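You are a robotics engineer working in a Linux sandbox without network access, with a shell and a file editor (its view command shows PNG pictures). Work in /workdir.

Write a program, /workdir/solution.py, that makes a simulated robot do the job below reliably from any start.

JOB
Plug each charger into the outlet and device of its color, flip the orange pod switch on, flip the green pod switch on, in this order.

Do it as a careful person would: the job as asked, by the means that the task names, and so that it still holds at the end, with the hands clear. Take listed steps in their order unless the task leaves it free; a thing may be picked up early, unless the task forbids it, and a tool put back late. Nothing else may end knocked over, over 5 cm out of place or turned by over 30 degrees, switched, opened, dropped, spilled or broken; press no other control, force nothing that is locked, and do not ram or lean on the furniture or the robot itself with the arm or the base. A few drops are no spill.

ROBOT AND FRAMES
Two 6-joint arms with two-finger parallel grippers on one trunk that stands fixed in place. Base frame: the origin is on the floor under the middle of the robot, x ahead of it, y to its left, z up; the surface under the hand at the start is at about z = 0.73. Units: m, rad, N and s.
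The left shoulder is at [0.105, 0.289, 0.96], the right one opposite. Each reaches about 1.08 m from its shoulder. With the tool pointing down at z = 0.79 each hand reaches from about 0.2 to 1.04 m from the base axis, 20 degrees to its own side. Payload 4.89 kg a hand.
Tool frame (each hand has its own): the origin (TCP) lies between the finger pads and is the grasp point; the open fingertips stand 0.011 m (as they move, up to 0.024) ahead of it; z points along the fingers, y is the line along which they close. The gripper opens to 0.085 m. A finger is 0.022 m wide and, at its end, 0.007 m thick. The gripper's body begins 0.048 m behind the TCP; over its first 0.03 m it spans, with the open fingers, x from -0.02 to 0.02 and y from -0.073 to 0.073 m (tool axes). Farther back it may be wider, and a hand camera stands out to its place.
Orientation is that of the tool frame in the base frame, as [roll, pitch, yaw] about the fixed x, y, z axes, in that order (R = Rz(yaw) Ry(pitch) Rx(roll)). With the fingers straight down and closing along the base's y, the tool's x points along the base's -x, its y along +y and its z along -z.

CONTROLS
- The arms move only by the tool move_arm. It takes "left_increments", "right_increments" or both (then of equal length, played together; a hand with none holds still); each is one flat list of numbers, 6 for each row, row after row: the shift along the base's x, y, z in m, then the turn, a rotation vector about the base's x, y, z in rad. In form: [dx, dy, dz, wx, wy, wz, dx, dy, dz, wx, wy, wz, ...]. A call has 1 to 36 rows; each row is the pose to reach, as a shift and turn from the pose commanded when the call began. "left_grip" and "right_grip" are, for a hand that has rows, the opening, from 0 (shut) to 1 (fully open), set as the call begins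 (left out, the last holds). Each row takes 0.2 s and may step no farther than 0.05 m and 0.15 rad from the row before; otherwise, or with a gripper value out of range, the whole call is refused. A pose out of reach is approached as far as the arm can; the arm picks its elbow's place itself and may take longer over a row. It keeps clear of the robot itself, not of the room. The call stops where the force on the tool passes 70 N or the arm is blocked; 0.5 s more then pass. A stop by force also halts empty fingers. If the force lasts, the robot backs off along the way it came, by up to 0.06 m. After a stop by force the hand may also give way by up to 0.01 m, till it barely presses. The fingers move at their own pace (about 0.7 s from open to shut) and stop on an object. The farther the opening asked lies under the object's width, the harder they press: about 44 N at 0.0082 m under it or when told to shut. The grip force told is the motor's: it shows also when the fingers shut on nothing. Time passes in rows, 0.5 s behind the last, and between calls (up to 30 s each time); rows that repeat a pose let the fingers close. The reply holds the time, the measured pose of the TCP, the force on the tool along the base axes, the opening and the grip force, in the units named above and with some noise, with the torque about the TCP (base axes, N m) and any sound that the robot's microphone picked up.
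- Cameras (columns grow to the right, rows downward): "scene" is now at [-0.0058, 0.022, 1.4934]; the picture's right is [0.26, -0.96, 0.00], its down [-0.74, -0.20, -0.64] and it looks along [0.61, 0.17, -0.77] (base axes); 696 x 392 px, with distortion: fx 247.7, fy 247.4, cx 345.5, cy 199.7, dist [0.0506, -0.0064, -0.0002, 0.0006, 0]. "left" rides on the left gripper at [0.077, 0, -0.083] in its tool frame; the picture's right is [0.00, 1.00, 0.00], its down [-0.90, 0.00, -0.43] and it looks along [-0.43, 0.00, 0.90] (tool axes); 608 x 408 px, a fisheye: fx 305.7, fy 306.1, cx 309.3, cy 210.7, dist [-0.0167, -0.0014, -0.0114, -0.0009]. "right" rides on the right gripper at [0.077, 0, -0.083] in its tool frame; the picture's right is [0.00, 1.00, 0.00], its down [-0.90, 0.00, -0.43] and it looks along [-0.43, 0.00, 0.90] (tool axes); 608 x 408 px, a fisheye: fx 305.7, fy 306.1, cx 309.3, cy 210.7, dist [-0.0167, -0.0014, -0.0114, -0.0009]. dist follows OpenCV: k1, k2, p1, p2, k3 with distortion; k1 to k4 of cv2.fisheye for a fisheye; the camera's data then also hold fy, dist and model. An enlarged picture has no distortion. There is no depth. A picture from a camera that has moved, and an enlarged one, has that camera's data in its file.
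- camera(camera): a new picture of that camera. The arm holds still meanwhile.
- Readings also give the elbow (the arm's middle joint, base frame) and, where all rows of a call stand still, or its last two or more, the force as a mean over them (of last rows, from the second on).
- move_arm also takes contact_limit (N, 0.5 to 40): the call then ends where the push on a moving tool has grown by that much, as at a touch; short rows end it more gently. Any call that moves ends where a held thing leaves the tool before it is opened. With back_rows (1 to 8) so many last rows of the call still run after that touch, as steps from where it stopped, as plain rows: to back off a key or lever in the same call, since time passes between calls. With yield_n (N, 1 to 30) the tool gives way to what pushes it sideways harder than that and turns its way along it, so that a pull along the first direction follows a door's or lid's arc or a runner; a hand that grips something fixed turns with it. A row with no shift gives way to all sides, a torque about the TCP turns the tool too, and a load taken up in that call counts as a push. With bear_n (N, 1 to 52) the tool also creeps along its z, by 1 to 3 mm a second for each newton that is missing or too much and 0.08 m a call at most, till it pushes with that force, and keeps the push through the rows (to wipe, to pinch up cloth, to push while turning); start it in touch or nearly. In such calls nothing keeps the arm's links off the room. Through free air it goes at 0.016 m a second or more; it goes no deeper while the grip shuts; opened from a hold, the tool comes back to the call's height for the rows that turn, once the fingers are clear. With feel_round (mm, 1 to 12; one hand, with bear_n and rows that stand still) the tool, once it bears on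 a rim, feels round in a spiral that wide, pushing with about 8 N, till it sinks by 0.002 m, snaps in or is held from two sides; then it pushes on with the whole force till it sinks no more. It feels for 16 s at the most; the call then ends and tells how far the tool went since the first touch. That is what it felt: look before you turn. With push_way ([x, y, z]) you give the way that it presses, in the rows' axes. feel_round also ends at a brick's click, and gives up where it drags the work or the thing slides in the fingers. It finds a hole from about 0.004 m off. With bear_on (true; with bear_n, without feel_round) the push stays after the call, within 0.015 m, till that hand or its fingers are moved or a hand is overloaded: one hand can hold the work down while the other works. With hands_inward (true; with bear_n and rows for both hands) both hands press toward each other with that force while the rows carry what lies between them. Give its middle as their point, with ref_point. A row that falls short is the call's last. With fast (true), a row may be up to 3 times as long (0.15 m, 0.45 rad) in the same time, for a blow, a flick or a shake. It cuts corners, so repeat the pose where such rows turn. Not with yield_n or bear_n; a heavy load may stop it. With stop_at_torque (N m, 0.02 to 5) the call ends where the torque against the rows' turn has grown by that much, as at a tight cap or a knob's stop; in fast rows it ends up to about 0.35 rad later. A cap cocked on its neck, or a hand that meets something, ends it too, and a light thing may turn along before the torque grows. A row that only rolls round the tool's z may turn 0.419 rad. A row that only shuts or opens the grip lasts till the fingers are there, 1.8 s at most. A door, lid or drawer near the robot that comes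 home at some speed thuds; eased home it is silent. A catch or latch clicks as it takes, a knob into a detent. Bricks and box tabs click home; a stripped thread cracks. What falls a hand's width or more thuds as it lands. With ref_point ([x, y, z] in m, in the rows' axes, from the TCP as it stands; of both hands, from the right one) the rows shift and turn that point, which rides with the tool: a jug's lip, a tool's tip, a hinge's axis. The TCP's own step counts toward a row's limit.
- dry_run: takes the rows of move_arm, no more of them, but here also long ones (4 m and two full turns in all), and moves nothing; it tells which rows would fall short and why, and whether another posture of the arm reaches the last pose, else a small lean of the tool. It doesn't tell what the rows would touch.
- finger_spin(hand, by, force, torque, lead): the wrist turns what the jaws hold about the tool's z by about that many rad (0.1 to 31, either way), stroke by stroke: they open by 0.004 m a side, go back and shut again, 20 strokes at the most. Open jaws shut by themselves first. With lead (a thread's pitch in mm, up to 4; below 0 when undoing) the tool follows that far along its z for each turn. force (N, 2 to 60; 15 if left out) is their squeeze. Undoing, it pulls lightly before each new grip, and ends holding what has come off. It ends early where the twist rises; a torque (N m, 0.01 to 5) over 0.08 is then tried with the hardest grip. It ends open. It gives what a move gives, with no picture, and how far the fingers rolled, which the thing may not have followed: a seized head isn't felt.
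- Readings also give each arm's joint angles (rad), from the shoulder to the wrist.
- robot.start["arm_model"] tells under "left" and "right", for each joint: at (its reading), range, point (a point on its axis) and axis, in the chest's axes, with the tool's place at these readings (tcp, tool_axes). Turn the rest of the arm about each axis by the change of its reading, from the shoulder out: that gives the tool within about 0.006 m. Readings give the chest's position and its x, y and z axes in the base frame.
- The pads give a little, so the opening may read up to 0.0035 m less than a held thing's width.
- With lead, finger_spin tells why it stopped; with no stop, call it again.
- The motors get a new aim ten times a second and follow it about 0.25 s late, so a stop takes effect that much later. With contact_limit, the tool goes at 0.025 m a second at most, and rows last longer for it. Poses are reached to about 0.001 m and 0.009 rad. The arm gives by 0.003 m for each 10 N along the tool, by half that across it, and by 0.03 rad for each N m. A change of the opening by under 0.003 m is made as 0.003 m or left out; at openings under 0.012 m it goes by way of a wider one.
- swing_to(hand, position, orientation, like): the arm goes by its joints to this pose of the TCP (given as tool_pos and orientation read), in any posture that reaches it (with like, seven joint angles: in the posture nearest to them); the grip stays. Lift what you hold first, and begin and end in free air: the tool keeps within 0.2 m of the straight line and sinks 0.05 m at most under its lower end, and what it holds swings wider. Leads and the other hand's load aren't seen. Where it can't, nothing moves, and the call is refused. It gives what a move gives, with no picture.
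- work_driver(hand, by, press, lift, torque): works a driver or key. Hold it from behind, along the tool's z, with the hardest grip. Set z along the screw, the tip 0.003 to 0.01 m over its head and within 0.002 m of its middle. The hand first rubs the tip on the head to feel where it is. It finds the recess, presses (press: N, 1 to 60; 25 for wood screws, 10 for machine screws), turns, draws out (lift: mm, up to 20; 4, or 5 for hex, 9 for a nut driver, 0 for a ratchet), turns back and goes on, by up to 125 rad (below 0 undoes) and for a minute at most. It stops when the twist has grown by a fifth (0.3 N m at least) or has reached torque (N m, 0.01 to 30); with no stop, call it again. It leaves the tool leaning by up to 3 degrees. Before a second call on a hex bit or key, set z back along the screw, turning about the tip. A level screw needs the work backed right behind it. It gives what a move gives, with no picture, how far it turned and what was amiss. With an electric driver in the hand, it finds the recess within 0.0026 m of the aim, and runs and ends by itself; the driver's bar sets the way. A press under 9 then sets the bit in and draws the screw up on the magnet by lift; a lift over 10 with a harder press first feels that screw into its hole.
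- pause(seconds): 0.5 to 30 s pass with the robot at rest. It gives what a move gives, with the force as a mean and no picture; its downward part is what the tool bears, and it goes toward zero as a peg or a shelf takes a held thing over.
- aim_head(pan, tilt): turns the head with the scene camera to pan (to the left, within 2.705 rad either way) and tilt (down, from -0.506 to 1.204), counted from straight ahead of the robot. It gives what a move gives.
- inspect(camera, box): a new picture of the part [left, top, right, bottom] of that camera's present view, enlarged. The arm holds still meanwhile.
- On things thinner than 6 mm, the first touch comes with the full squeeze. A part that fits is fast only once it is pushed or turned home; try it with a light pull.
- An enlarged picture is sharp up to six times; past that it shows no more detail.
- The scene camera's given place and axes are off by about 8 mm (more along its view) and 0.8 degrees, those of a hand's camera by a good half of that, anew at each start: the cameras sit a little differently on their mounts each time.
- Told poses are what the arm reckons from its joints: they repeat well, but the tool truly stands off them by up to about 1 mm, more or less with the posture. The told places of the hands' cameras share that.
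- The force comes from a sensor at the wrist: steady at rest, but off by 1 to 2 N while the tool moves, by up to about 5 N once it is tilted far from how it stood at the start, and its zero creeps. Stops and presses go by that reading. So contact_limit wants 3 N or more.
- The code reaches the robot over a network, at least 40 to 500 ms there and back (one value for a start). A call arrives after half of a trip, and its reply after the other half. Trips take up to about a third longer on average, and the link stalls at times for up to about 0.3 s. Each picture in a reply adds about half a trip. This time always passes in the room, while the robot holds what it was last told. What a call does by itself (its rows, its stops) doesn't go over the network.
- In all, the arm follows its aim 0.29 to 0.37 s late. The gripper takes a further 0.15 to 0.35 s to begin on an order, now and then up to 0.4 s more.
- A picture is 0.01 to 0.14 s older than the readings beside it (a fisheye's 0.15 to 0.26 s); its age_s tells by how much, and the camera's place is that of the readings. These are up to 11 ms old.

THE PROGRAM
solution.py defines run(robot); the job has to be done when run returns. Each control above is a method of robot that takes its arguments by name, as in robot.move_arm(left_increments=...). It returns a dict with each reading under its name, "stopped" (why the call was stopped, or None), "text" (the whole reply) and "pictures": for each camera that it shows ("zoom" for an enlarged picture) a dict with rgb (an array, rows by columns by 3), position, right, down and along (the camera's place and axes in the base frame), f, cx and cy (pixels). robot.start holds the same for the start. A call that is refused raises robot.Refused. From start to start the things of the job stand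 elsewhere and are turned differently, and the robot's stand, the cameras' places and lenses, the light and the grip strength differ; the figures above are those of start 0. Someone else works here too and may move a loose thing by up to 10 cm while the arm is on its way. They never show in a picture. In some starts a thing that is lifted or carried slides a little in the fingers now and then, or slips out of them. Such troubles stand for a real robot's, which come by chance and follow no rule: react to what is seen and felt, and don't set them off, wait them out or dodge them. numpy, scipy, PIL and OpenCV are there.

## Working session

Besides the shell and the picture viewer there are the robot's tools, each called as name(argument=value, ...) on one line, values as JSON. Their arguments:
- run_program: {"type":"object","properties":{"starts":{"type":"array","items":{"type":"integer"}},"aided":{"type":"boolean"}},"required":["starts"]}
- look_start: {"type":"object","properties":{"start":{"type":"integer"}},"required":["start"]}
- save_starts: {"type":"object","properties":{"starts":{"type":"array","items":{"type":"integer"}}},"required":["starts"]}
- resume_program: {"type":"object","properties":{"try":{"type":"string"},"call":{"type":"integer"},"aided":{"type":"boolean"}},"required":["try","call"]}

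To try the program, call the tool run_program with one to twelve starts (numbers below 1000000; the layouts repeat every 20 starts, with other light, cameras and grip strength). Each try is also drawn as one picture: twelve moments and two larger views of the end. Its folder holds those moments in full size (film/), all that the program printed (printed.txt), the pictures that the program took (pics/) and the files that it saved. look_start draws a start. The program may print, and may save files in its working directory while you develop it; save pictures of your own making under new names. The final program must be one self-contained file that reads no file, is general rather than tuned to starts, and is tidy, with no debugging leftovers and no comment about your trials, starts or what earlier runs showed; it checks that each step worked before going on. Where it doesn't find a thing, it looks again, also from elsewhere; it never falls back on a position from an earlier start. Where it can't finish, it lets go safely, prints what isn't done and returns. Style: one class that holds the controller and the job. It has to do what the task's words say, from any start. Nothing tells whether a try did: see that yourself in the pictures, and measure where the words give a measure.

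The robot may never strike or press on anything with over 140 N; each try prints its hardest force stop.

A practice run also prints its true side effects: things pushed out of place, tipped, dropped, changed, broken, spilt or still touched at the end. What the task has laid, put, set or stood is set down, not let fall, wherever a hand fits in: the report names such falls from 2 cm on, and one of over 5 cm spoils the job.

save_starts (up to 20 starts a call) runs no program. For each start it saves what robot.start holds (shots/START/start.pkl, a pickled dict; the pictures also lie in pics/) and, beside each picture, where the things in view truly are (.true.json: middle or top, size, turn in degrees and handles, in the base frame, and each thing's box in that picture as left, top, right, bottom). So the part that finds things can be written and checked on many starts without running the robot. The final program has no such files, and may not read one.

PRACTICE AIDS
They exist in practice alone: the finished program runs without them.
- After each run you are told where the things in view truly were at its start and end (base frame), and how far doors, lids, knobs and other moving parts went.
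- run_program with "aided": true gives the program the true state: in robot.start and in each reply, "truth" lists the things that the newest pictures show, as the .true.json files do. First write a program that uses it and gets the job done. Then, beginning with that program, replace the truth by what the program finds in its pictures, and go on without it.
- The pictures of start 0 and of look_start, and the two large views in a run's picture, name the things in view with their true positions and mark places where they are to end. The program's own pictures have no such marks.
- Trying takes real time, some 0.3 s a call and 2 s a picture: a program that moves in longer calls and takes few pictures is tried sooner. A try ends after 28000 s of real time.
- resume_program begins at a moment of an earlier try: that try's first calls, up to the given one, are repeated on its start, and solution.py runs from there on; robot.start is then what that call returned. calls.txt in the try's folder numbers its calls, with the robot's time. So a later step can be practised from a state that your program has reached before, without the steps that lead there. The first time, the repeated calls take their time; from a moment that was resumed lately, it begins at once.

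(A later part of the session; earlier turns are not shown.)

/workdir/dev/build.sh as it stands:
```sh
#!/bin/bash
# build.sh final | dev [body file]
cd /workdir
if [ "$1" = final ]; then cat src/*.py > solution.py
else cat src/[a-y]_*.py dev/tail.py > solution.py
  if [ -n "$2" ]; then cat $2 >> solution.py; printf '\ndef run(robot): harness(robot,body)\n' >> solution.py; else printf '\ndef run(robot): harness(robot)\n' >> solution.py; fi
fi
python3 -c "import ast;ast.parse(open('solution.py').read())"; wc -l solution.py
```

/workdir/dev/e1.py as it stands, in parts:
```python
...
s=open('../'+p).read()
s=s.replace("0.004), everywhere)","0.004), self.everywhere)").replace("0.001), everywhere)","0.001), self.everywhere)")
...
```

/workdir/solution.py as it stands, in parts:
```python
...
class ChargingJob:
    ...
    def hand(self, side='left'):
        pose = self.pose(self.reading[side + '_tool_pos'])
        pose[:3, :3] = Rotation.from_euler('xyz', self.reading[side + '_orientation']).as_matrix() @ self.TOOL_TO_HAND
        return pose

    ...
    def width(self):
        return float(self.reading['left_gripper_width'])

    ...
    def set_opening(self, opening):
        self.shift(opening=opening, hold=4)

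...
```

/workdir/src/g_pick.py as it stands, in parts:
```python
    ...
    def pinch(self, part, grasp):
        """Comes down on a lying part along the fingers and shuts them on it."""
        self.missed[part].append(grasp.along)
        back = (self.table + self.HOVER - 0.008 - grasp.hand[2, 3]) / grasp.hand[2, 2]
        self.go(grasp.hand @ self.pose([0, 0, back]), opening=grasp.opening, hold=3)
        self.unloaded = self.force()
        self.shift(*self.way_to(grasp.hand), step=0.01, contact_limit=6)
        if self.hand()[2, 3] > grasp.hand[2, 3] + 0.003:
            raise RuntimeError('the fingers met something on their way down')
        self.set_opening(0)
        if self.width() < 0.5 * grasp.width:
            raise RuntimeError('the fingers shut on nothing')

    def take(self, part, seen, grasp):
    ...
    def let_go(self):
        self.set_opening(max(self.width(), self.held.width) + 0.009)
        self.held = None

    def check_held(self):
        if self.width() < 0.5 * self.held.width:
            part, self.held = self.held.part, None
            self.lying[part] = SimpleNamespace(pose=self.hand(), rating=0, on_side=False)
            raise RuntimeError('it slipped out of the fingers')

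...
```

```bash
cd /workdir && for f in $(grep -l "width=0.0033" runs/*/log.txt); do r=$(basename $(dirname $f)); echo == $r; python3 dev/lg.py $r 0 100000 m | grep -A9 "plan_grasp.*width=0.0033" | cut -c1-170; done
```

```text
== 016_start92
286 < plan_grasp {hand=<[632.2 233.7 756.3] ypr[-70.6 0.0 0.0]> opening=0.0143 width=0.0033 along=-0.0354 firm=False cost=13.95 leads=()} 
287 > tow ((orange plug) {pose=<[644.0, 200.
288   #165 t249 d[-11.7 34.6 -8.1 -3.0 -0.3 70.2] {grip: 0.168} p[0.6319 0.2339 0.8236] o[-3.142 0.0 1.904] F[0.0 0.2 0.2] w0.0144  
289   #166 t252 d[0.3 -0.2 -67.3 -0.1 0.4 6.2] {contact_limit: 6} p[0.6323 0.2339 0.7561] o[3.141 0.0 1.913] F[0.0 0.5 0.7] w0.0144  
290   #167 t255 d[0.0 0.0 0.0 0.0 0.0 0.0] {grip: 0.0} p[0.6323 0.2339 0.7561] o[3.141 0.0 1.913] F[0.0 0.3 0.9] w0.002  
291   #168 t256 d[0.0 0.0 2.0 0.0 0.0 0.0]  p[0.6323 0.234 0.7581] o[3.141 0.0 1.913] F[-0.1 0.0 1.0] w0.002  
292   #169 t258 d[20.0 -0.0 0.0 0.0 0.0 0.0] {contact_limit: 8} p[0.652 0.234 0.7578] o[3.141 0.0 1.913] F[-0.5 0.1 -0.1] w0.002  
293   #170 t259 d[0.0 0.0 -2.0 0.0 0.0 0.0]  p[0.6521 0.2338 0.7561] o[3.141 0.0 1.913] F[0.1 0.2 0.3] w0.002  
294   #171 t261 d[0.0 0.0 0.0 0.0 0.0 0.0] {grip: 0.129} p[0.6521 0.2338 0.7561] o[3.141 0.0 1.913] F[-0.1 0.1 0.3] w0.0108  
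296   #172 t262 d[0.0 0.0 75.3 0.0 0.0 0.0]  p[0.652 0.2337 0.8319] o[3.141 0.0 1.913] F[0.5 0.2 0.4] w0.0108  
== 019_start112
298 < plan_grasp {hand=<[631.3 231.2 755.3] ypr[-71.2 0.0 0.0]> opening=0.0103 width=0.0033 along=-0.0354 firm=False cost=4.29 met=0 leads=()} 
299 > tow ((orange plug) {pose=<[642.7, 197.
300   #165 t300 d[-10.0 33.4 -8.2 4.7 1.8 71.9] {grip: 0.121} p[0.6315 0.231 0.8227] o[-3.138 -0.003 1.901] F[-1.0 -0.4 -0.3] w0.0105  
301   #166 t304 d[-0.2 0.2 -67.4 -1.7 -4.4 -2.1] {contact_limit: 6} p[0.6315 0.2313 0.755] o[-3.14 0.005 1.901] F[-0.5 -0.3 -0.2] w0.0105  
302   #167 t306 d[0.0 0.0 0.0 0.0 0.0 0.0] {grip: 0.0} p[0.6313 0.2312 0.7549] o[3.138 0.003 1.898] F[-0.4 0.4 -0.1] w0.0017  
303   #168 t308 d[0.0 0.0 2.0 0.0 0.0 0.0]  p[0.6311 0.2314 0.7569] o[3.138 0.003 1.898] F[-0.9 0.2 -0.6] w0.0017  
304   #169 t310 d[20.0 -0.0 0.0 0.0 0.0 0.0] {contact_limit: 8} p[0.6515 0.2314 0.7571] o[3.138 0.003 1.898] F[-1.5 0.3 -0.3] w0.0017  
305   #170 t311 d[0.0 0.0 -2.0 0.0 0.0 0.0]  p[0.6512 0.2313 0.7549] o[3.138 0.004 1.901] F[-1.3 -0.4 0.2] w0.0017  
306   #171 t314 d[0.0 0.0 0.0 0.0 0.0 0.0] {grip: 0.125} p[0.6512 0.2313 0.7549] o[3.138 0.004 1.901] F[-1.1 -0.6 0.1] w0.0107  
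308   #172 t315 d[0.0 0.0 75.6 0.0 0.0 0.0]  p[0.6512 0.2312 0.8305] o[3.138 0.004 1.901] F[-0.7 0.2 -0.6] w0.0107  
== 027_start181
361 < plan_grasp {hand=<[606.1 179.1 757.1] ypr[-76.1 0.0 -8.6]> opening=0.01455 width=0.0033 along=-0.0357 firm=False cost=5.57 met=0 leads=()} 
362 > tow ((orange plug) {pose=<[611.2, 143.
363   #214 t403 d[3.8 38.4 -7.4 -39.6 145.3 -20.5] {grip: 0.171} p[0.6149 0.1811 0.8228] o[-2.993 0.003 1.815] F[0.2 -0.3 -0.3] w0.0144  
364   #215 t407 d[-8.8 -2.0 -65.7 2.6 2.1 -1.7] {contact_limit: 6} p[0.6061 0.1792 0.757] o[-2.993 0.003 1.815] F[-0.2 -0.5 0.2] w0.0144  
365   #216 t409 d[0.0 0.0 0.0 0.0 0.0 0.0] {grip: 0.0} p[0.6061 0.1792 0.757] o[-2.993 0.003 1.815] F[0.0 -0.8 0.4] w0.0019  
366   #217 t411 d[0.0 0.0 2.0 0.0 0.0 0.0]  p[0.6069 0.1796 0.7591] o[-2.992 0.003 1.815] F[0.2 -0.4 0.4] w0.0019  
367   #218 t413 d[20.0 -0.0 0.0 0.0 0.0 0.0] {contact_limit: 8} p[0.6266 0.1796 0.7592] o[-2.992 0.003 1.815] F[-0.5 -1.0 -0.4] w0.0016  
368   #219 t414 d[0.0 0.0 -2.0 0.0 0.0 0.0]  p[0.6267 0.1795 0.7575] o[-2.993 0.005 1.815] F[-0.1 -0.2 1.1] w0.0019  
369   #220 t417 d[0.0 0.0 0.0 0.0 0.0 0.0] {grip: 0.128} p[0.6266 0.1795 0.7572] o[-2.992 0.003 1.815] F[-0.5 -0.2 0.0] w0.0109  
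371   #221 t419 d[0.0 0.0 73.2 0.0 0.0 0.0]  p[0.6267 0.1796 0.8301] o[-2.993 0.005 1.815] F[0.4 -0.7 -0.6] w0.0109  
== 027_start193
613 < plan_grasp {hand=<[667.6 21.8 755.1] ypr[-40.8 0.0 0.0]> opening=0.0143 width=0.0033 along=-0.0357 firm=False cost=3.32 met=0 leads=()} 
614 > tow ((blue plug) {pose=<[694.6, -1.6, 
615   #350 t522 d[-27.3 21.8 -7.3 -4.7 -0.1 -63.3] {grip: 0.168} p[0.6671 0.0214 0.8222] o[3.14 0.0 2.424] F[0.3 0.1 -0.1] w0.0144  
616   #351 t526 d[0.5 0.4 -67.1 -1.2 1.0 4.7] {contact_limit: 6} p[0.6677 0.0215 0.7558] o[3.14 0.0 2.424] F[0.4 0.0 0.1] w0.0144  
617   #352 t528 d[0.0 0.0 0.0 0.0 0.0 0.0] {grip: 0.0} p[0.6677 0.0215 0.7558] o[3.14 0.0 2.433] F[0.4 0.3 0.2] w0.0019  
618   #353 t529 d[0.0 0.0 2.0 0.0 0.0 0.0]  p[0.6684 0.0218 0.7575] o[3.14 0.0 2.433] F[0.4 0.1 -0.2] w0.0019  
619   #354 t532 d[-40.0 -0.0 0.0 0.0 0.0 0.0] {contact_limit: 8} p[0.6281 0.0223 0.7576] o[3.14 0.0 2.433] F[0.7 -0.1 0.3] w0.0019  
620   #355 t533 d[0.0 0.0 -2.0 0.0 0.0 0.0]  p[0.628 0.0222 0.7559] o[3.14 0.0 2.433] F[0.6 0.0 0.1] w0.0019  
621   #356 t535 d[0.0 0.0 0.0 0.0 0.0 0.0] {grip: 0.128} p[0.6279 0.0222 0.7558] o[3.14 0.0 2.433] F[0.6 0.1 -0.2] w0.0108  
623   #357 t536 d[0.0 0.0 74.5 0.0 0.0 0.0]  p[0.628 0.0223 0.8305] o[3.14 0.0 2.433] F[0.4 0.5 -0.2] w0.0108  
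```

```bash
cd /workdir && cat src/a_head.py src/e_setup.py src/i_switch.py
```

```text
"""Plugs each charger into the outlet and the device of its colour, then switches both pods on.

The left arm does the work, guided by its own camera. Poses are 4 x 4 matrices in the base
frame. The hand's frame sits at the TCP with z up the fingers, y along the closing line and x
away from the camera. A part's frame sits in the middle of its body with x along its prongs, so
a hand that holds a part squarely has the part's axes.
"""
import itertools
from types import SimpleNamespace

import cv2
import numpy as np
from scipy.spatial.distance import cdist
from scipy.spatial.transform import Rotation


class ChargingJob:
    COLOURS = ('orange', 'green', 'blue')
    HUES = {'orange': (0.63, 0.78), 'green': (-0.75, 0.65), 'blue': (-0.77, -0.64)}
    SWITCHES = ('orange', 'green')

    # The two ends of a lead: the body's size and edge radius, the prongs' length, the black sleeve
    # through which the lead leaves the body, and the widest gap that still counts as plugged in.
    SHAPES = {
        'charger': SimpleNamespace(size=np.array([0.048, 0.030, 0.034]), radius=0.0043,
                                   prongs=0.016, sleeve=0.0115, sleeve_radius=0.0039, play=0.0017),
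        'plug': SimpleNamespace(size=np.array([0.026, 0.012, 0.012]), radius=0.0025,
                                prongs=0.009, sleeve=0.0097, sleeve_radius=0.00295, play=0.0023),
    }
    LEAD_WIDTH = 0.0033
    LEAD_REACH = 0.62
    OUTLET_HEIGHT = 0.042
    PORT_HEIGHTS = {'orange': 0.046, 'green': 0.046, 'blue': 0.0325}
    OUTLET_FRAME = (0.046, 0.0405)
    OUTLET_INSIDE = (0.0375, 0.0324)
    KNOB = np.array([0.0045, 0.0045, 0.0055])

    TOOL_TO_HAND = np.diag([-1.0, 1.0, -1.0])
    FULL_OPENING = 0.085
    STIFFNESS = 3300

    HOVER = 0.1
    CARRY = 0.042
    STANDOFF = 0.012
    MOST_TRIES = 12
    PROBES = (((0, 0), (0, 1)),
              ((0, 0), (0, 1), (0, -1), (1, 0), (-1, 0), (0, 2), (0, -2)),
              ((0, 0), (1, 1), (-1, -1), (-1, 1), (1, -1), (0, 3), (0, -3)))

    def __init__(self, robot):
        self.robot = robot
        self.reading = robot.start
        self.told_mount = np.linalg.inv(self.hand()) @ self.told_pose(robot.start['pictures']['left'])
        self.mount_error = np.zeros(6)
        self.cast = np.zeros(2)
        self.table = 0.73
        self.sockets = {}
        self.lying = {}
        self.decoys = {(colour, kind): [] for colour in self.COLOURS for kind in self.SHAPES}
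        self.missed = {part: [] for part in self.decoys}
        self.tries = dict.fromkeys(self.decoys, 0)
        self.tangled = set()
        self.doubted = set()
        self.seated = set()
        self.switched = []
        self.held = None
        self.unloaded = np.zeros(3)

    # ------------------------------------------------------------------ geometry

    @staticmethod
    def pose(position=(0, 0, 0), yaw=0.0, pitch=0.0, roll=0.0):
        pose = np.eye(4)
        pose[:3, :3] = Rotation.from_euler('xyz', [roll, pitch, yaw]).as_matrix()
        pose[:3, 3] = position
        return pose

    @staticmethod
    def apply(pose, points):
        return np.asarray(points) @ pose[:3, :3].T + pose[:3, 3]

    @staticmethod
    def yaw_of(pose):
        return float(np.arctan2(-pose[0, 1], pose[1, 1]))

    @staticmethod
    def grid(*axes):
        return np.stack(np.meshgrid(*axes, indexing='ij'), -1)

    @staticmethod
    def fingertip(opening):
        """How far the fingertips stand below the TCP at this opening."""
        link = 0.0574
        return 0.024 - link + np.sqrt(link ** 2 - ((opening - 0.0115) / 2) ** 2)

    @staticmethod
    def rounded_box(size, radius):
        turns = np.linspace(0, np.pi / 2, 6)
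        corner = np.array([[np.cos(a) * np.cos(b), np.sin(a) * np.cos(b), np.sin(b)]
                           for a in turns for b in turns])
        corner = np.asarray(size) / 2 - radius + radius * corner
        return np.concatenate([corner * signs for signs in itertools.product((-1, 1), repeat=3)])

    @staticmethod
    def rod(start, end, radius):
        turns = np.linspace(0, 2 * np.pi, 32, endpoint=False)
        return np.array([[x, radius * np.cos(a), radius * np.sin(a)] for x in (start, end) for a in turns])

    def finger_pad(self, opening, side):
        turns = np.linspace(0, np.pi / 2, 7)
        section = np.r_[0.005 * np.c_[np.cos(turns), 1 - np.sin(turns)] + [0.006, 0], [[0.011, 0.038]]]
        return np.array([[end * x, side * (opening / 2 + y), z - self.fingertip(opening)]
                         for x, z in section for end in (-1, 1) for y in (0, 0.0065)])

    # ------------------------------------------------------------------ getting to know the place

    def calibrate(self):
        """Finds how the hand's camera really sits, from the fingers seen against the table."""
        for x, y in ((0.33, 0.28), (0.28, 0.12), (0.28, 0.5), (0.42, 0.2)):
            self.travel(self.pose([x, y, self.table + 0.14]), opening=self.FULL_OPENING)
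            shots, openings = [], []
            for opening, span in ((self.FULL_OPENING, 0.052), (0.028, 0.032)):
                self.set_opening(opening)
                shots.append(self.zoom(self.apply(self.hand(), [0, 0, -0.005]), span))
                openings.append(self.width())
            error, quality = self.fit_fingers(shots, openings)
            if quality > 0.7:
                self.mount_error = error
                return
        raise RuntimeError("the fingers can't be made out in the hand's camera")

    def viewpoints(self, round_):
        """Places to look down from. Each round has its own."""
        ahead, aside = ((0, 0), (0.07, 0.12), (0.03, -0.12))[round_ % 3]
        return [(x + ahead, y + aside) for x, y in
                ((0.28, 0.3), (0.28, 0.55), (0.52, 0.55), (0.52, 0.3), (0.52, 0.05), (0.28, 0.05))]

    @staticmethod
    def sighting(shots, found, height):
        """A socket's place, the line of sight to it, and the height of the table that it implies."""
        sight = found[:3, 3] - np.mean([shot.camera[:3, 3] for shot in shots], 0)
        return SimpleNamespace(place=found[:3, 3], sight=sight, table=found[2, 3] - height)

    def locate_outlet(self, colour, rough):
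        for back, apart in ((0.05, 0.028), (0.05, 0.035), (0.07, 0.02)):
            shots = self.look_from_both_sides(rough, back, 0.045, apart)
            found, quality = self.fit_outlet(shots, colour, rough)
            if quality > 0.55:
                return self.sighting(shots, found, self.OUTLET_HEIGHT)
        raise RuntimeError(f'the {colour} outlet was not found')

    def pair_up_port(self, shots, colour, near):
        """The one place at a port's height where both shots show a port, or None."""
        yaw = self.yaw_of(near)
        fits = [[self.fit_port(shot, colour, self.pose(place, yaw))
                 for place in self.spot_ports(shot, colour, near, 0.015)] for shot in shots]
        for pair in itertools.product(*fits):
            places, qualities = zip(*pair)
            meeting, miss = self.triangulate(shots, places)
            too_high = meeting[2] - self.table - self.PORT_HEIGHTS[colour]
            if min(qualities) > 0.6 and miss < 0.001 and abs(too_high) < 0.004:
                return self.pose(meeting, yaw)
        return None

    def locate_port(self, colour, rough):
        for back, apart in ((0.06, 0.015), (0.075, 0.03)):
            hand = rough @ self.pose([-back, apart - 0.015, 0])
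            hand[2, 3] = self.table + self.HOVER
            self.travel(hand, opening=self.FULL_OPENING)
            for place in self.spot_ports(self.zoom(rough[:3, 3], 0.075), colour, rough, 0.07):
                near = self.pose(place, self.yaw_of(rough))
                shots = self.look_from_both_sides(near, back - 0.02, 0.028)
                found = self.pair_up_port(shots, colour, near)
                if found is not None:
                    return self.sighting(shots, found, self.PORT_HEIGHTS[colour])
        raise RuntimeError(f'the port of the {colour} device was not found')

    @staticmethod
    def facing(places):
        """The heading that meets a row of places squarely."""
        places = np.array(list(places))
        return -float(np.arctan(np.polyfit(places[:, 1], places[:, 0], 1)[0]))

    def locate_row(self, kind, rough, locate):
        """Measures a row of sockets from close by, and evens out their distances by their heights."""
        yaw = self.facing(rough.values())
        row = {colour: locate(colour, self.pose(place + [0, 0, self.OUTLET_HEIGHT], yaw))
               for colour, place in sorted(rough.items(), key=lambda item: -item[1][1])}
        table = float(np.median([seen.table for seen in row.values()]))
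        places = {colour: seen.place + seen.sight / seen.sight[2] * (table - seen.table)
                  for colour, seen in row.items()}
        yaw = self.facing(places.values())
        ahead = [place @ self.pose(yaw=yaw)[:3, 0] for place in places.values()]
        if max(np.ptp(ahead), np.ptp([seen.table for seen in row.values()])) > 0.004:
            raise RuntimeError(f'the sockets for the {kind}s are not seen in one line')
        self.sockets.update({(colour, kind): self.pose(place, yaw) for colour, place in places.items()})
        return table

    def locate_again(self, part):
        """Measures anew where a part's socket lies in the face of its row."""
        self.doubted.discard(part)
        socket = self.sockets[part]
        seen = (self.locate_outlet if part[1] == 'charger' else self.locate_port)(part[0], socket)
        inward = socket[:3, 0]
        socket[:3, 3] = seen.place + seen.sight * ((socket[:3, 3] - seen.place) @ inward) / (seen.sight @ inward)

    def prepare(self):
        """Clears the right arm away, calibrates, and finds the sockets and the chargers."""
        self.go(self.pose([0.42, -0.55, 1.1]), side='right')
        self.calibrate()
        for round_ in range(3):
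            shots = [self.look_down(*place) for place in self.viewpoints(round_)]
            self.balance_colours(shots)
            outlets, devices = self.find_row(shots, self.outlet_score), self.find_row(shots, self.device_score)
            if outlets and devices:
                try:
                    self.table = self.locate_row('charger', outlets, self.locate_outlet)
                    self.locate_row('plug', devices, self.locate_port)
                except RuntimeError as trouble:
                    print(f'{trouble}; looking again')
                    continue
                for shot in shots:
                    self.note_parts(shot, [(colour, 'charger') for colour in self.COLOURS])
                return
        raise RuntimeError('the power strip and the holder were not both found')

    def open_table(self, places):
        """Whether a loose part can lie at these places: not on the fixtures or far behind them."""
        free = np.ones(places.shape[:-1], bool)
        for box in self.fixtures().values():
            local = self.apply(np.linalg.inv(box.pose), places)
            free &= (abs(local[..., :2]) > box.half).any(-1) & (local[..., 0] < box.half[0])
        return free

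    def note_parts(self, shot, parts):
        """Keeps, for each of these parts, the most convincing place where it has been seen lying."""
        for part in parts:
            for pose, rating in self.spot_part(shot, *part, shot.camera[:2, 3] + [0.15, 0], 0.28):
                doubted = any(np.linalg.norm(pose[:2, 3] - place) < 0.02 for place in self.decoys[part])
                rating *= 0.5 if doubted else 1
                if (part[0], 'charger') in self.seated:
                    rating *= np.linalg.norm(pose[:2, 3] - self.home((part[0], 'charger'))[:2, 3]) < self.LEAD_REACH
                if rating > (self.lying[part].rating if part in self.lying else 0.3):
                    self.lying[part] = SimpleNamespace(pose=pose, rating=rating, on_side=False)

    def search(self, parts, near):
        """Looks over the table, beginning near a place, until these parts have all been seen."""
        for part in parts:
            self.lying.pop(part, None)
        for round_ in range(3):
            first = near[:2] - [0.16, 0]
            places = [first] if round_ == 0 else []
            places += sorted(self.viewpoints(round_), key=lambda place: np.linalg.norm(place - first))
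            for x, y in places:
                self.note_parts(self.look_down(max(x, 0.28), y), parts)
                if all(part in self.lying and self.lying[part].rating > 0.85 for part in parts):
                    return
            if all(part in self.lying for part in parts):
                return
        missing = ', '.join(' '.join(part) for part in parts if part not in self.lying)
        raise RuntimeError(f'not found anywhere on the table: {missing}')

    # ------------------------------------------------------------------ the switches

    def locate_knob(self, colour):
        """The pose of a pod's knob, and whether it stands at the end of its slot nearest the plug."""
        port = self.sockets[colour, 'plug']
        top = port @ self.pose([0.025, 0, 0.010])
        for back, apart in ((0.0, 0.02), (0.015, 0.028), (-0.01, 0.015)):
            shots = self.look_from_both_sides(top, back, 0.032, apart)
            for pair in itertools.product(*(self.spot_knobs(shot, top) for shot in shots)):
                meeting, miss = self.triangulate(shots, pair)
                if miss < 0.0015 and abs(meeting[2] - top[2, 3]) < 0.01:
                    knob, quality = self.fit_knob(shots, self.pose(meeting, self.yaw_of(port)))
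                    if quality > 0.5:
                        slot = np.mean([self.slot_ahead(shot, colour, knob) for shot in shots])
                        knob[2, 3] = (knob[2, 3] + top[2, 3] + self.KNOB[2] / 2) / 2
                        return knob, slot < 0.0068
        raise RuntimeError(f'the switch of the {colour} pod was not found')

    def switch_on(self, colour):
        """Slides a pod's knob toward its plug with the shut fingers."""
        for _ in range(4):
            knob, is_on = self.locate_knob(colour)
            if is_on:
                self.switched.append(colour)
                print(f'the {colour} pod is switched on')
                return
            behind = knob @ self.pose([self.KNOB[0] / 2 + 0.014, 0, self.fingertip(0) + 0.0021 - self.KNOB[2] / 2])
            self.go(self.raised(behind, 0.018), opening=0, hold=5)
            if self.shift(*self.way_to(behind), step=0.004, hold=1, contact_limit=4):
                rest = self.force()
                if self.push(-knob[:3, 0], rest, 0.009, 45):
                    self.push(-knob[:3, 0], rest, 0.003, 9)
                self.shift(knob[:3, 0] * (0.003 + np.linalg.norm(self.force() - rest) / self.STIFFNESS), hold=1)
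        raise RuntimeError(f"the switch of the {colour} pod won't go on")

    # ------------------------------------------------------------------ the job

    def withdraw(self):
        """Lets go of what is in the hand and takes the hand clear."""
        try:
            self.recover()
        except RuntimeError as trouble:
            print(trouble)
        if self.held or 0.001 < self.width() < 0.036:
            self.set_opening(self.width() + 0.009)
        self.shift([0, 0, max(self.table + 0.25 - self.hand()[2, 3], 0)], step=0.02)

    def run(self):
        try:
            self.prepare()
            self.connect()
            for colour in self.SWITCHES:
                self.switch_on(colour)
        except Exception as trouble:
            print(f'stopping: {trouble}')
        self.withdraw()
        undone = [f"plugging in the {' '.join(part)}" for part in self.tries if part not in self.seated]
        undone += [f'switching on the {colour} pod' for colour in self.SWITCHES if colour not in self.switched]
        print('not done: ' + ', '.join(undone) if undone else 'all steps are done')
```

```bash
cd /workdir && cat src/f_room.py; grep -h "grip: 0.0}" runs/027_start181/log.txt runs/020_start141/log.txt | grep -o "w0\.[0-9]*\|'left_gripper_width': [0-9.]*" | sort | uniq -c; grep -n "grasp_force" src/*.py dev/tail.py | head
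```

```text
    # ------------------------------------------------------------------ room for the hand

    @staticmethod
    def box(pose, half, top):
        return SimpleNamespace(pose=pose, half=np.array(half), top=top)

    def home(self, part):
        """The pose of a part that is fully plugged in."""
        return self.sockets[part] @ self.pose([-self.SHAPES[part[1]].size[0] / 2, 0, 0])

    def fixtures(self):
        """The power strip and the holder as upright boxes, by the kind of part that they take."""
        boxes = {}
        for kind, depth, overhang, rise in (('charger', 0.05, 0.047, 0.024), ('plug', 0.06, 0.06, 0.011)):
            sockets = [self.sockets[colour, kind] for colour in self.COLOURS]
            across = [self.apply(np.linalg.inv(sockets[0]), socket[:3, 3])[1] for socket in sockets]
            middle = sockets[0] @ self.pose([depth / 2, (min(across) + max(across)) / 2, 0])
            boxes[kind] = self.box(middle, [depth / 2, np.ptp(across) / 2 + overhang],
                                   max(socket[2, 3] for socket in sockets) + rise)
        return boxes

    def part_boxes(self, kind, pose):
        """A part as two upright boxes: its body, and the slimmer line of its prongs and sleeve."""
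        shape = self.SHAPES[kind]
        half = shape.size / 2
        return [self.box(pose, half[:2], pose[2, 3] + half[2]),
                self.box(pose, [half[0] + shape.prongs, half[1] / 2], pose[2, 3] + shape.sleeve_radius)]

    def obstacles(self, but):
        """All that stands on the table as upright boxes, but for one part."""
        poses = {part: seen.pose for part, seen in self.lying.items()}
        poses.update({part: self.home(part) for part in self.seated})
        poses.pop(but, None)
        boxes = [box for part, pose in poses.items() for box in self.part_boxes(part[1], pose)]
        return [*self.fixtures().values(), *boxes]

    def gap_to(self, boxes, points):
        """The smallest level distance from the points to a box that is high enough to meet them."""
        gap = np.inf
        for box in boxes:
            low = points[points[:, 2] < box.top + 0.002]
            if len(low):
                beyond = abs(self.apply(np.linalg.inv(box.pose), low)[:, :2]) - box.half
                gap = min(gap, (np.linalg.norm(np.maximum(beyond, 0), axis=1) + np.minimum(beyond.max(1), 0)).min())
        return gap

    def gripper_points(self, opening):
        """Points on the outside of the fingers and their links, in the hand's frame."""
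        points = []
        for rise, thickness, depth in ((0, 0.007, 0.011), (0.005, 0.013, 0.011), (0.036, 0.019, 0.02),
                                       (0.041, 0.031, 0.02), (0.05, 0.036, 0.02), (0.058, 0.042, 0.02),
                                       (0.07, 0.05, 0.02)):
            across = np.linspace(opening / 2, opening / 2 + thickness, 6)
            points.append(self.grid(np.linspace(-depth, depth, 5), np.r_[-across, across],
                                    [rise - self.fingertip(opening)]).reshape(-1, 3))
        return np.concatenate(points)

    def corridor(self, part):
        """The room in front of a socket that the hand and the part need to plug in."""
        shape = self.SHAPES[part[1]]
        length = shape.size[0] + shape.prongs + shape.sleeve + self.STANDOFF
        middle = self.sockets[part] @ self.pose([-length / 2, 0, 0])
        return self.box(middle, [length / 2, shape.size[1] / 2 + 0.02], np.inf)

    def footprint(self, kind, pose):
        """Points around a part's outline, seen from above."""
        return np.concatenate([self.apply(pose, self.grid(np.linspace(-1, 1, 7) * box.half[0],
                                                          [-box.half[1], box.half[1]], [0]).reshape(-1, 3))
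                               for box in self.part_boxes(kind, pose)])

    def lanes(self, part):
        """What must be clear to plug in a part: its corridor, and where a charger's lead will come down."""
        if part[1] == 'plug':
            return [self.corridor(part)]
        socket = self.sockets[part]
        toward_device = np.sign(self.apply(np.linalg.inv(socket), self.sockets[part[0], 'plug'][:3, 3])[1])
        under_lead = self.box(socket @ self.pose([-0.11, 0.052 * toward_device, 0]), [0.06, 0.068], np.inf)
        return [self.corridor(part), under_lead]

    def blockers(self, part):
        """The loose chargers that lie in this part's lanes."""
        return [other for other, seen in self.lying.items() if other != part and other[1] == 'charger'
                and self.gap_to(self.lanes(part), self.footprint('charger', seen.pose)) < 0.003]

    def charger_due(self):
        """The charger whose turn it is: that of the empty outlet farthest from the devices."""
        holder = self.fixtures()['plug'].pose[:3, 3]
        return max((part for part in self.sockets if part[1] == 'charger' and part not in self.seated),
                   key=lambda part: np.linalg.norm(self.sockets[part][:3, 3] - holder), default=None)

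    def free_place(self, part, start, yaws, rolls=(0,), tow=None):
        """The shortest level way to where the part is easy to take at these headings and leans of the hand.

        A charger that must wait for its turn is also kept out of the lanes of the one that is due. With tow,
        the grasp by which it will be slid there, the way must be open and lead out from under other leads.
        """
        kind = part[1]
        boxes = self.obstacles(part)
        lanes = self.lanes(self.charger_due()) if kind == 'charger' and part != self.charger_due() else []
        opening = self.SHAPES[kind].size[1] + 0.011
        hand = self.gripper_points(opening) + [-0.003, 0, self.fingertip(opening) + 0.002]
        poses = [self.pose([*start[:2, 3], self.table], yaw) for yaw in yaws]
        hand = np.concatenate([self.apply(pose @ self.pose(roll=roll), hand) for pose in poses for roll in rolls])
        outline = np.concatenate([self.footprint(kind, pose) for pose in poses])
        track = self.footprint(kind, poses[0])
        leeway = min(self.gap_to(boxes, track) - 0.001, 0.003)
        ways = self.grid(np.arange(-0.2, 0.061, 0.01), np.arange(-0.12, 0.121, 0.01), [0]).reshape(-1, 3)
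        best = -np.inf, np.zeros(3)
        for way in sorted(ways, key=np.linalg.norm):
            if not -0.42 < start[0, 3] + way[0] - self.sockets[part][0, 3] < -0.04:
                continue
            room = min(self.gap_to(boxes, hand + way), self.gap_to(boxes + lanes, outline + way))
            steps = np.outer(np.linspace(0, 1, 8), way)
            if tow and len(tow.leads):
                passing = cdist((tow.hand[:3, 3] + steps)[:, :2], tow.leads[:, :2]).min(1)
                room = min(room, cdist((outline + way)[:, :2], tow.leads[:, :2]).min() - 0.004)
                room = min(room, 0.005) if passing.min() < min(passing[0] - 0.002, 0.015) else room
            if tow and self.gap_to(boxes, (track + steps[:, None]).reshape(-1, 3)) < leeway:
                room = min(room, 0.012) - 0.02
            if room > best[0]:
                best = room, way
            if room > 0.012:
                break
        return best[1]
```

```bash
cd /workdir && for r in 027_start181 027_start193 021_start160 020_start141; do python3 dev/lg.py $r 0 100000 m | grep -A60 "> switch_on" | grep "grip: 0.0}" | grep -o "w-\?[0-9.]*"; done | tr '\n' ' '
cd dev && python3 - <<'E'
p='../src/g_pick.py'; s=open(p).read()
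a="""        if self.width() < 0.5 * grasp.width:
            raise RuntimeError('the fingers shut on nothing')
"""
b="""        if self.width() < 0.3 * grasp.width:
            self.set_opening(grasp.opening)
            raise RuntimeError('the fingers shut on nothing')
"""
assert s.count(a)==1; s=s.replace(a,b)
a="""            part, self.held = self.held.part, None
            self.lying[part] = SimpleNamespace(pose=self.hand(), rating=0, on_side=False)
            raise"""
b="""            self.lying[self.held.part] = SimpleNamespace(pose=self.hand(), rating=0, on_side=False)
            self.let_go()
            raise"""
assert s.count(a)==1; s=s.replace(a,b)
open(p,'w').write(s)
E
cd .. && dev/build.sh final && diff dev/final_v2.py solution.py; cp solution.py dev/final_v3.py
```

```text
w0.0 w0.0 w0.0 w0.0 w0.0 w0.0 w0.0 w0.0 1462 solution.py
1029c1029,1030
<         if self.width() < 0.5 * grasp.width:
---
>         if self.width() < 0.3 * grasp.width:
>             self.set_opening(grasp.opening)
1088,1089c1089,1090
<             part, self.held = self.held.part, None
<             self.lying[part] = SimpleNamespace(pose=self.hand(), rating=0, on_side=False)
---
>             self.lying[self.held.part] = SimpleNamespace(pose=self.hand(), rating=0, on_side=False)
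>             self.let_go()
```

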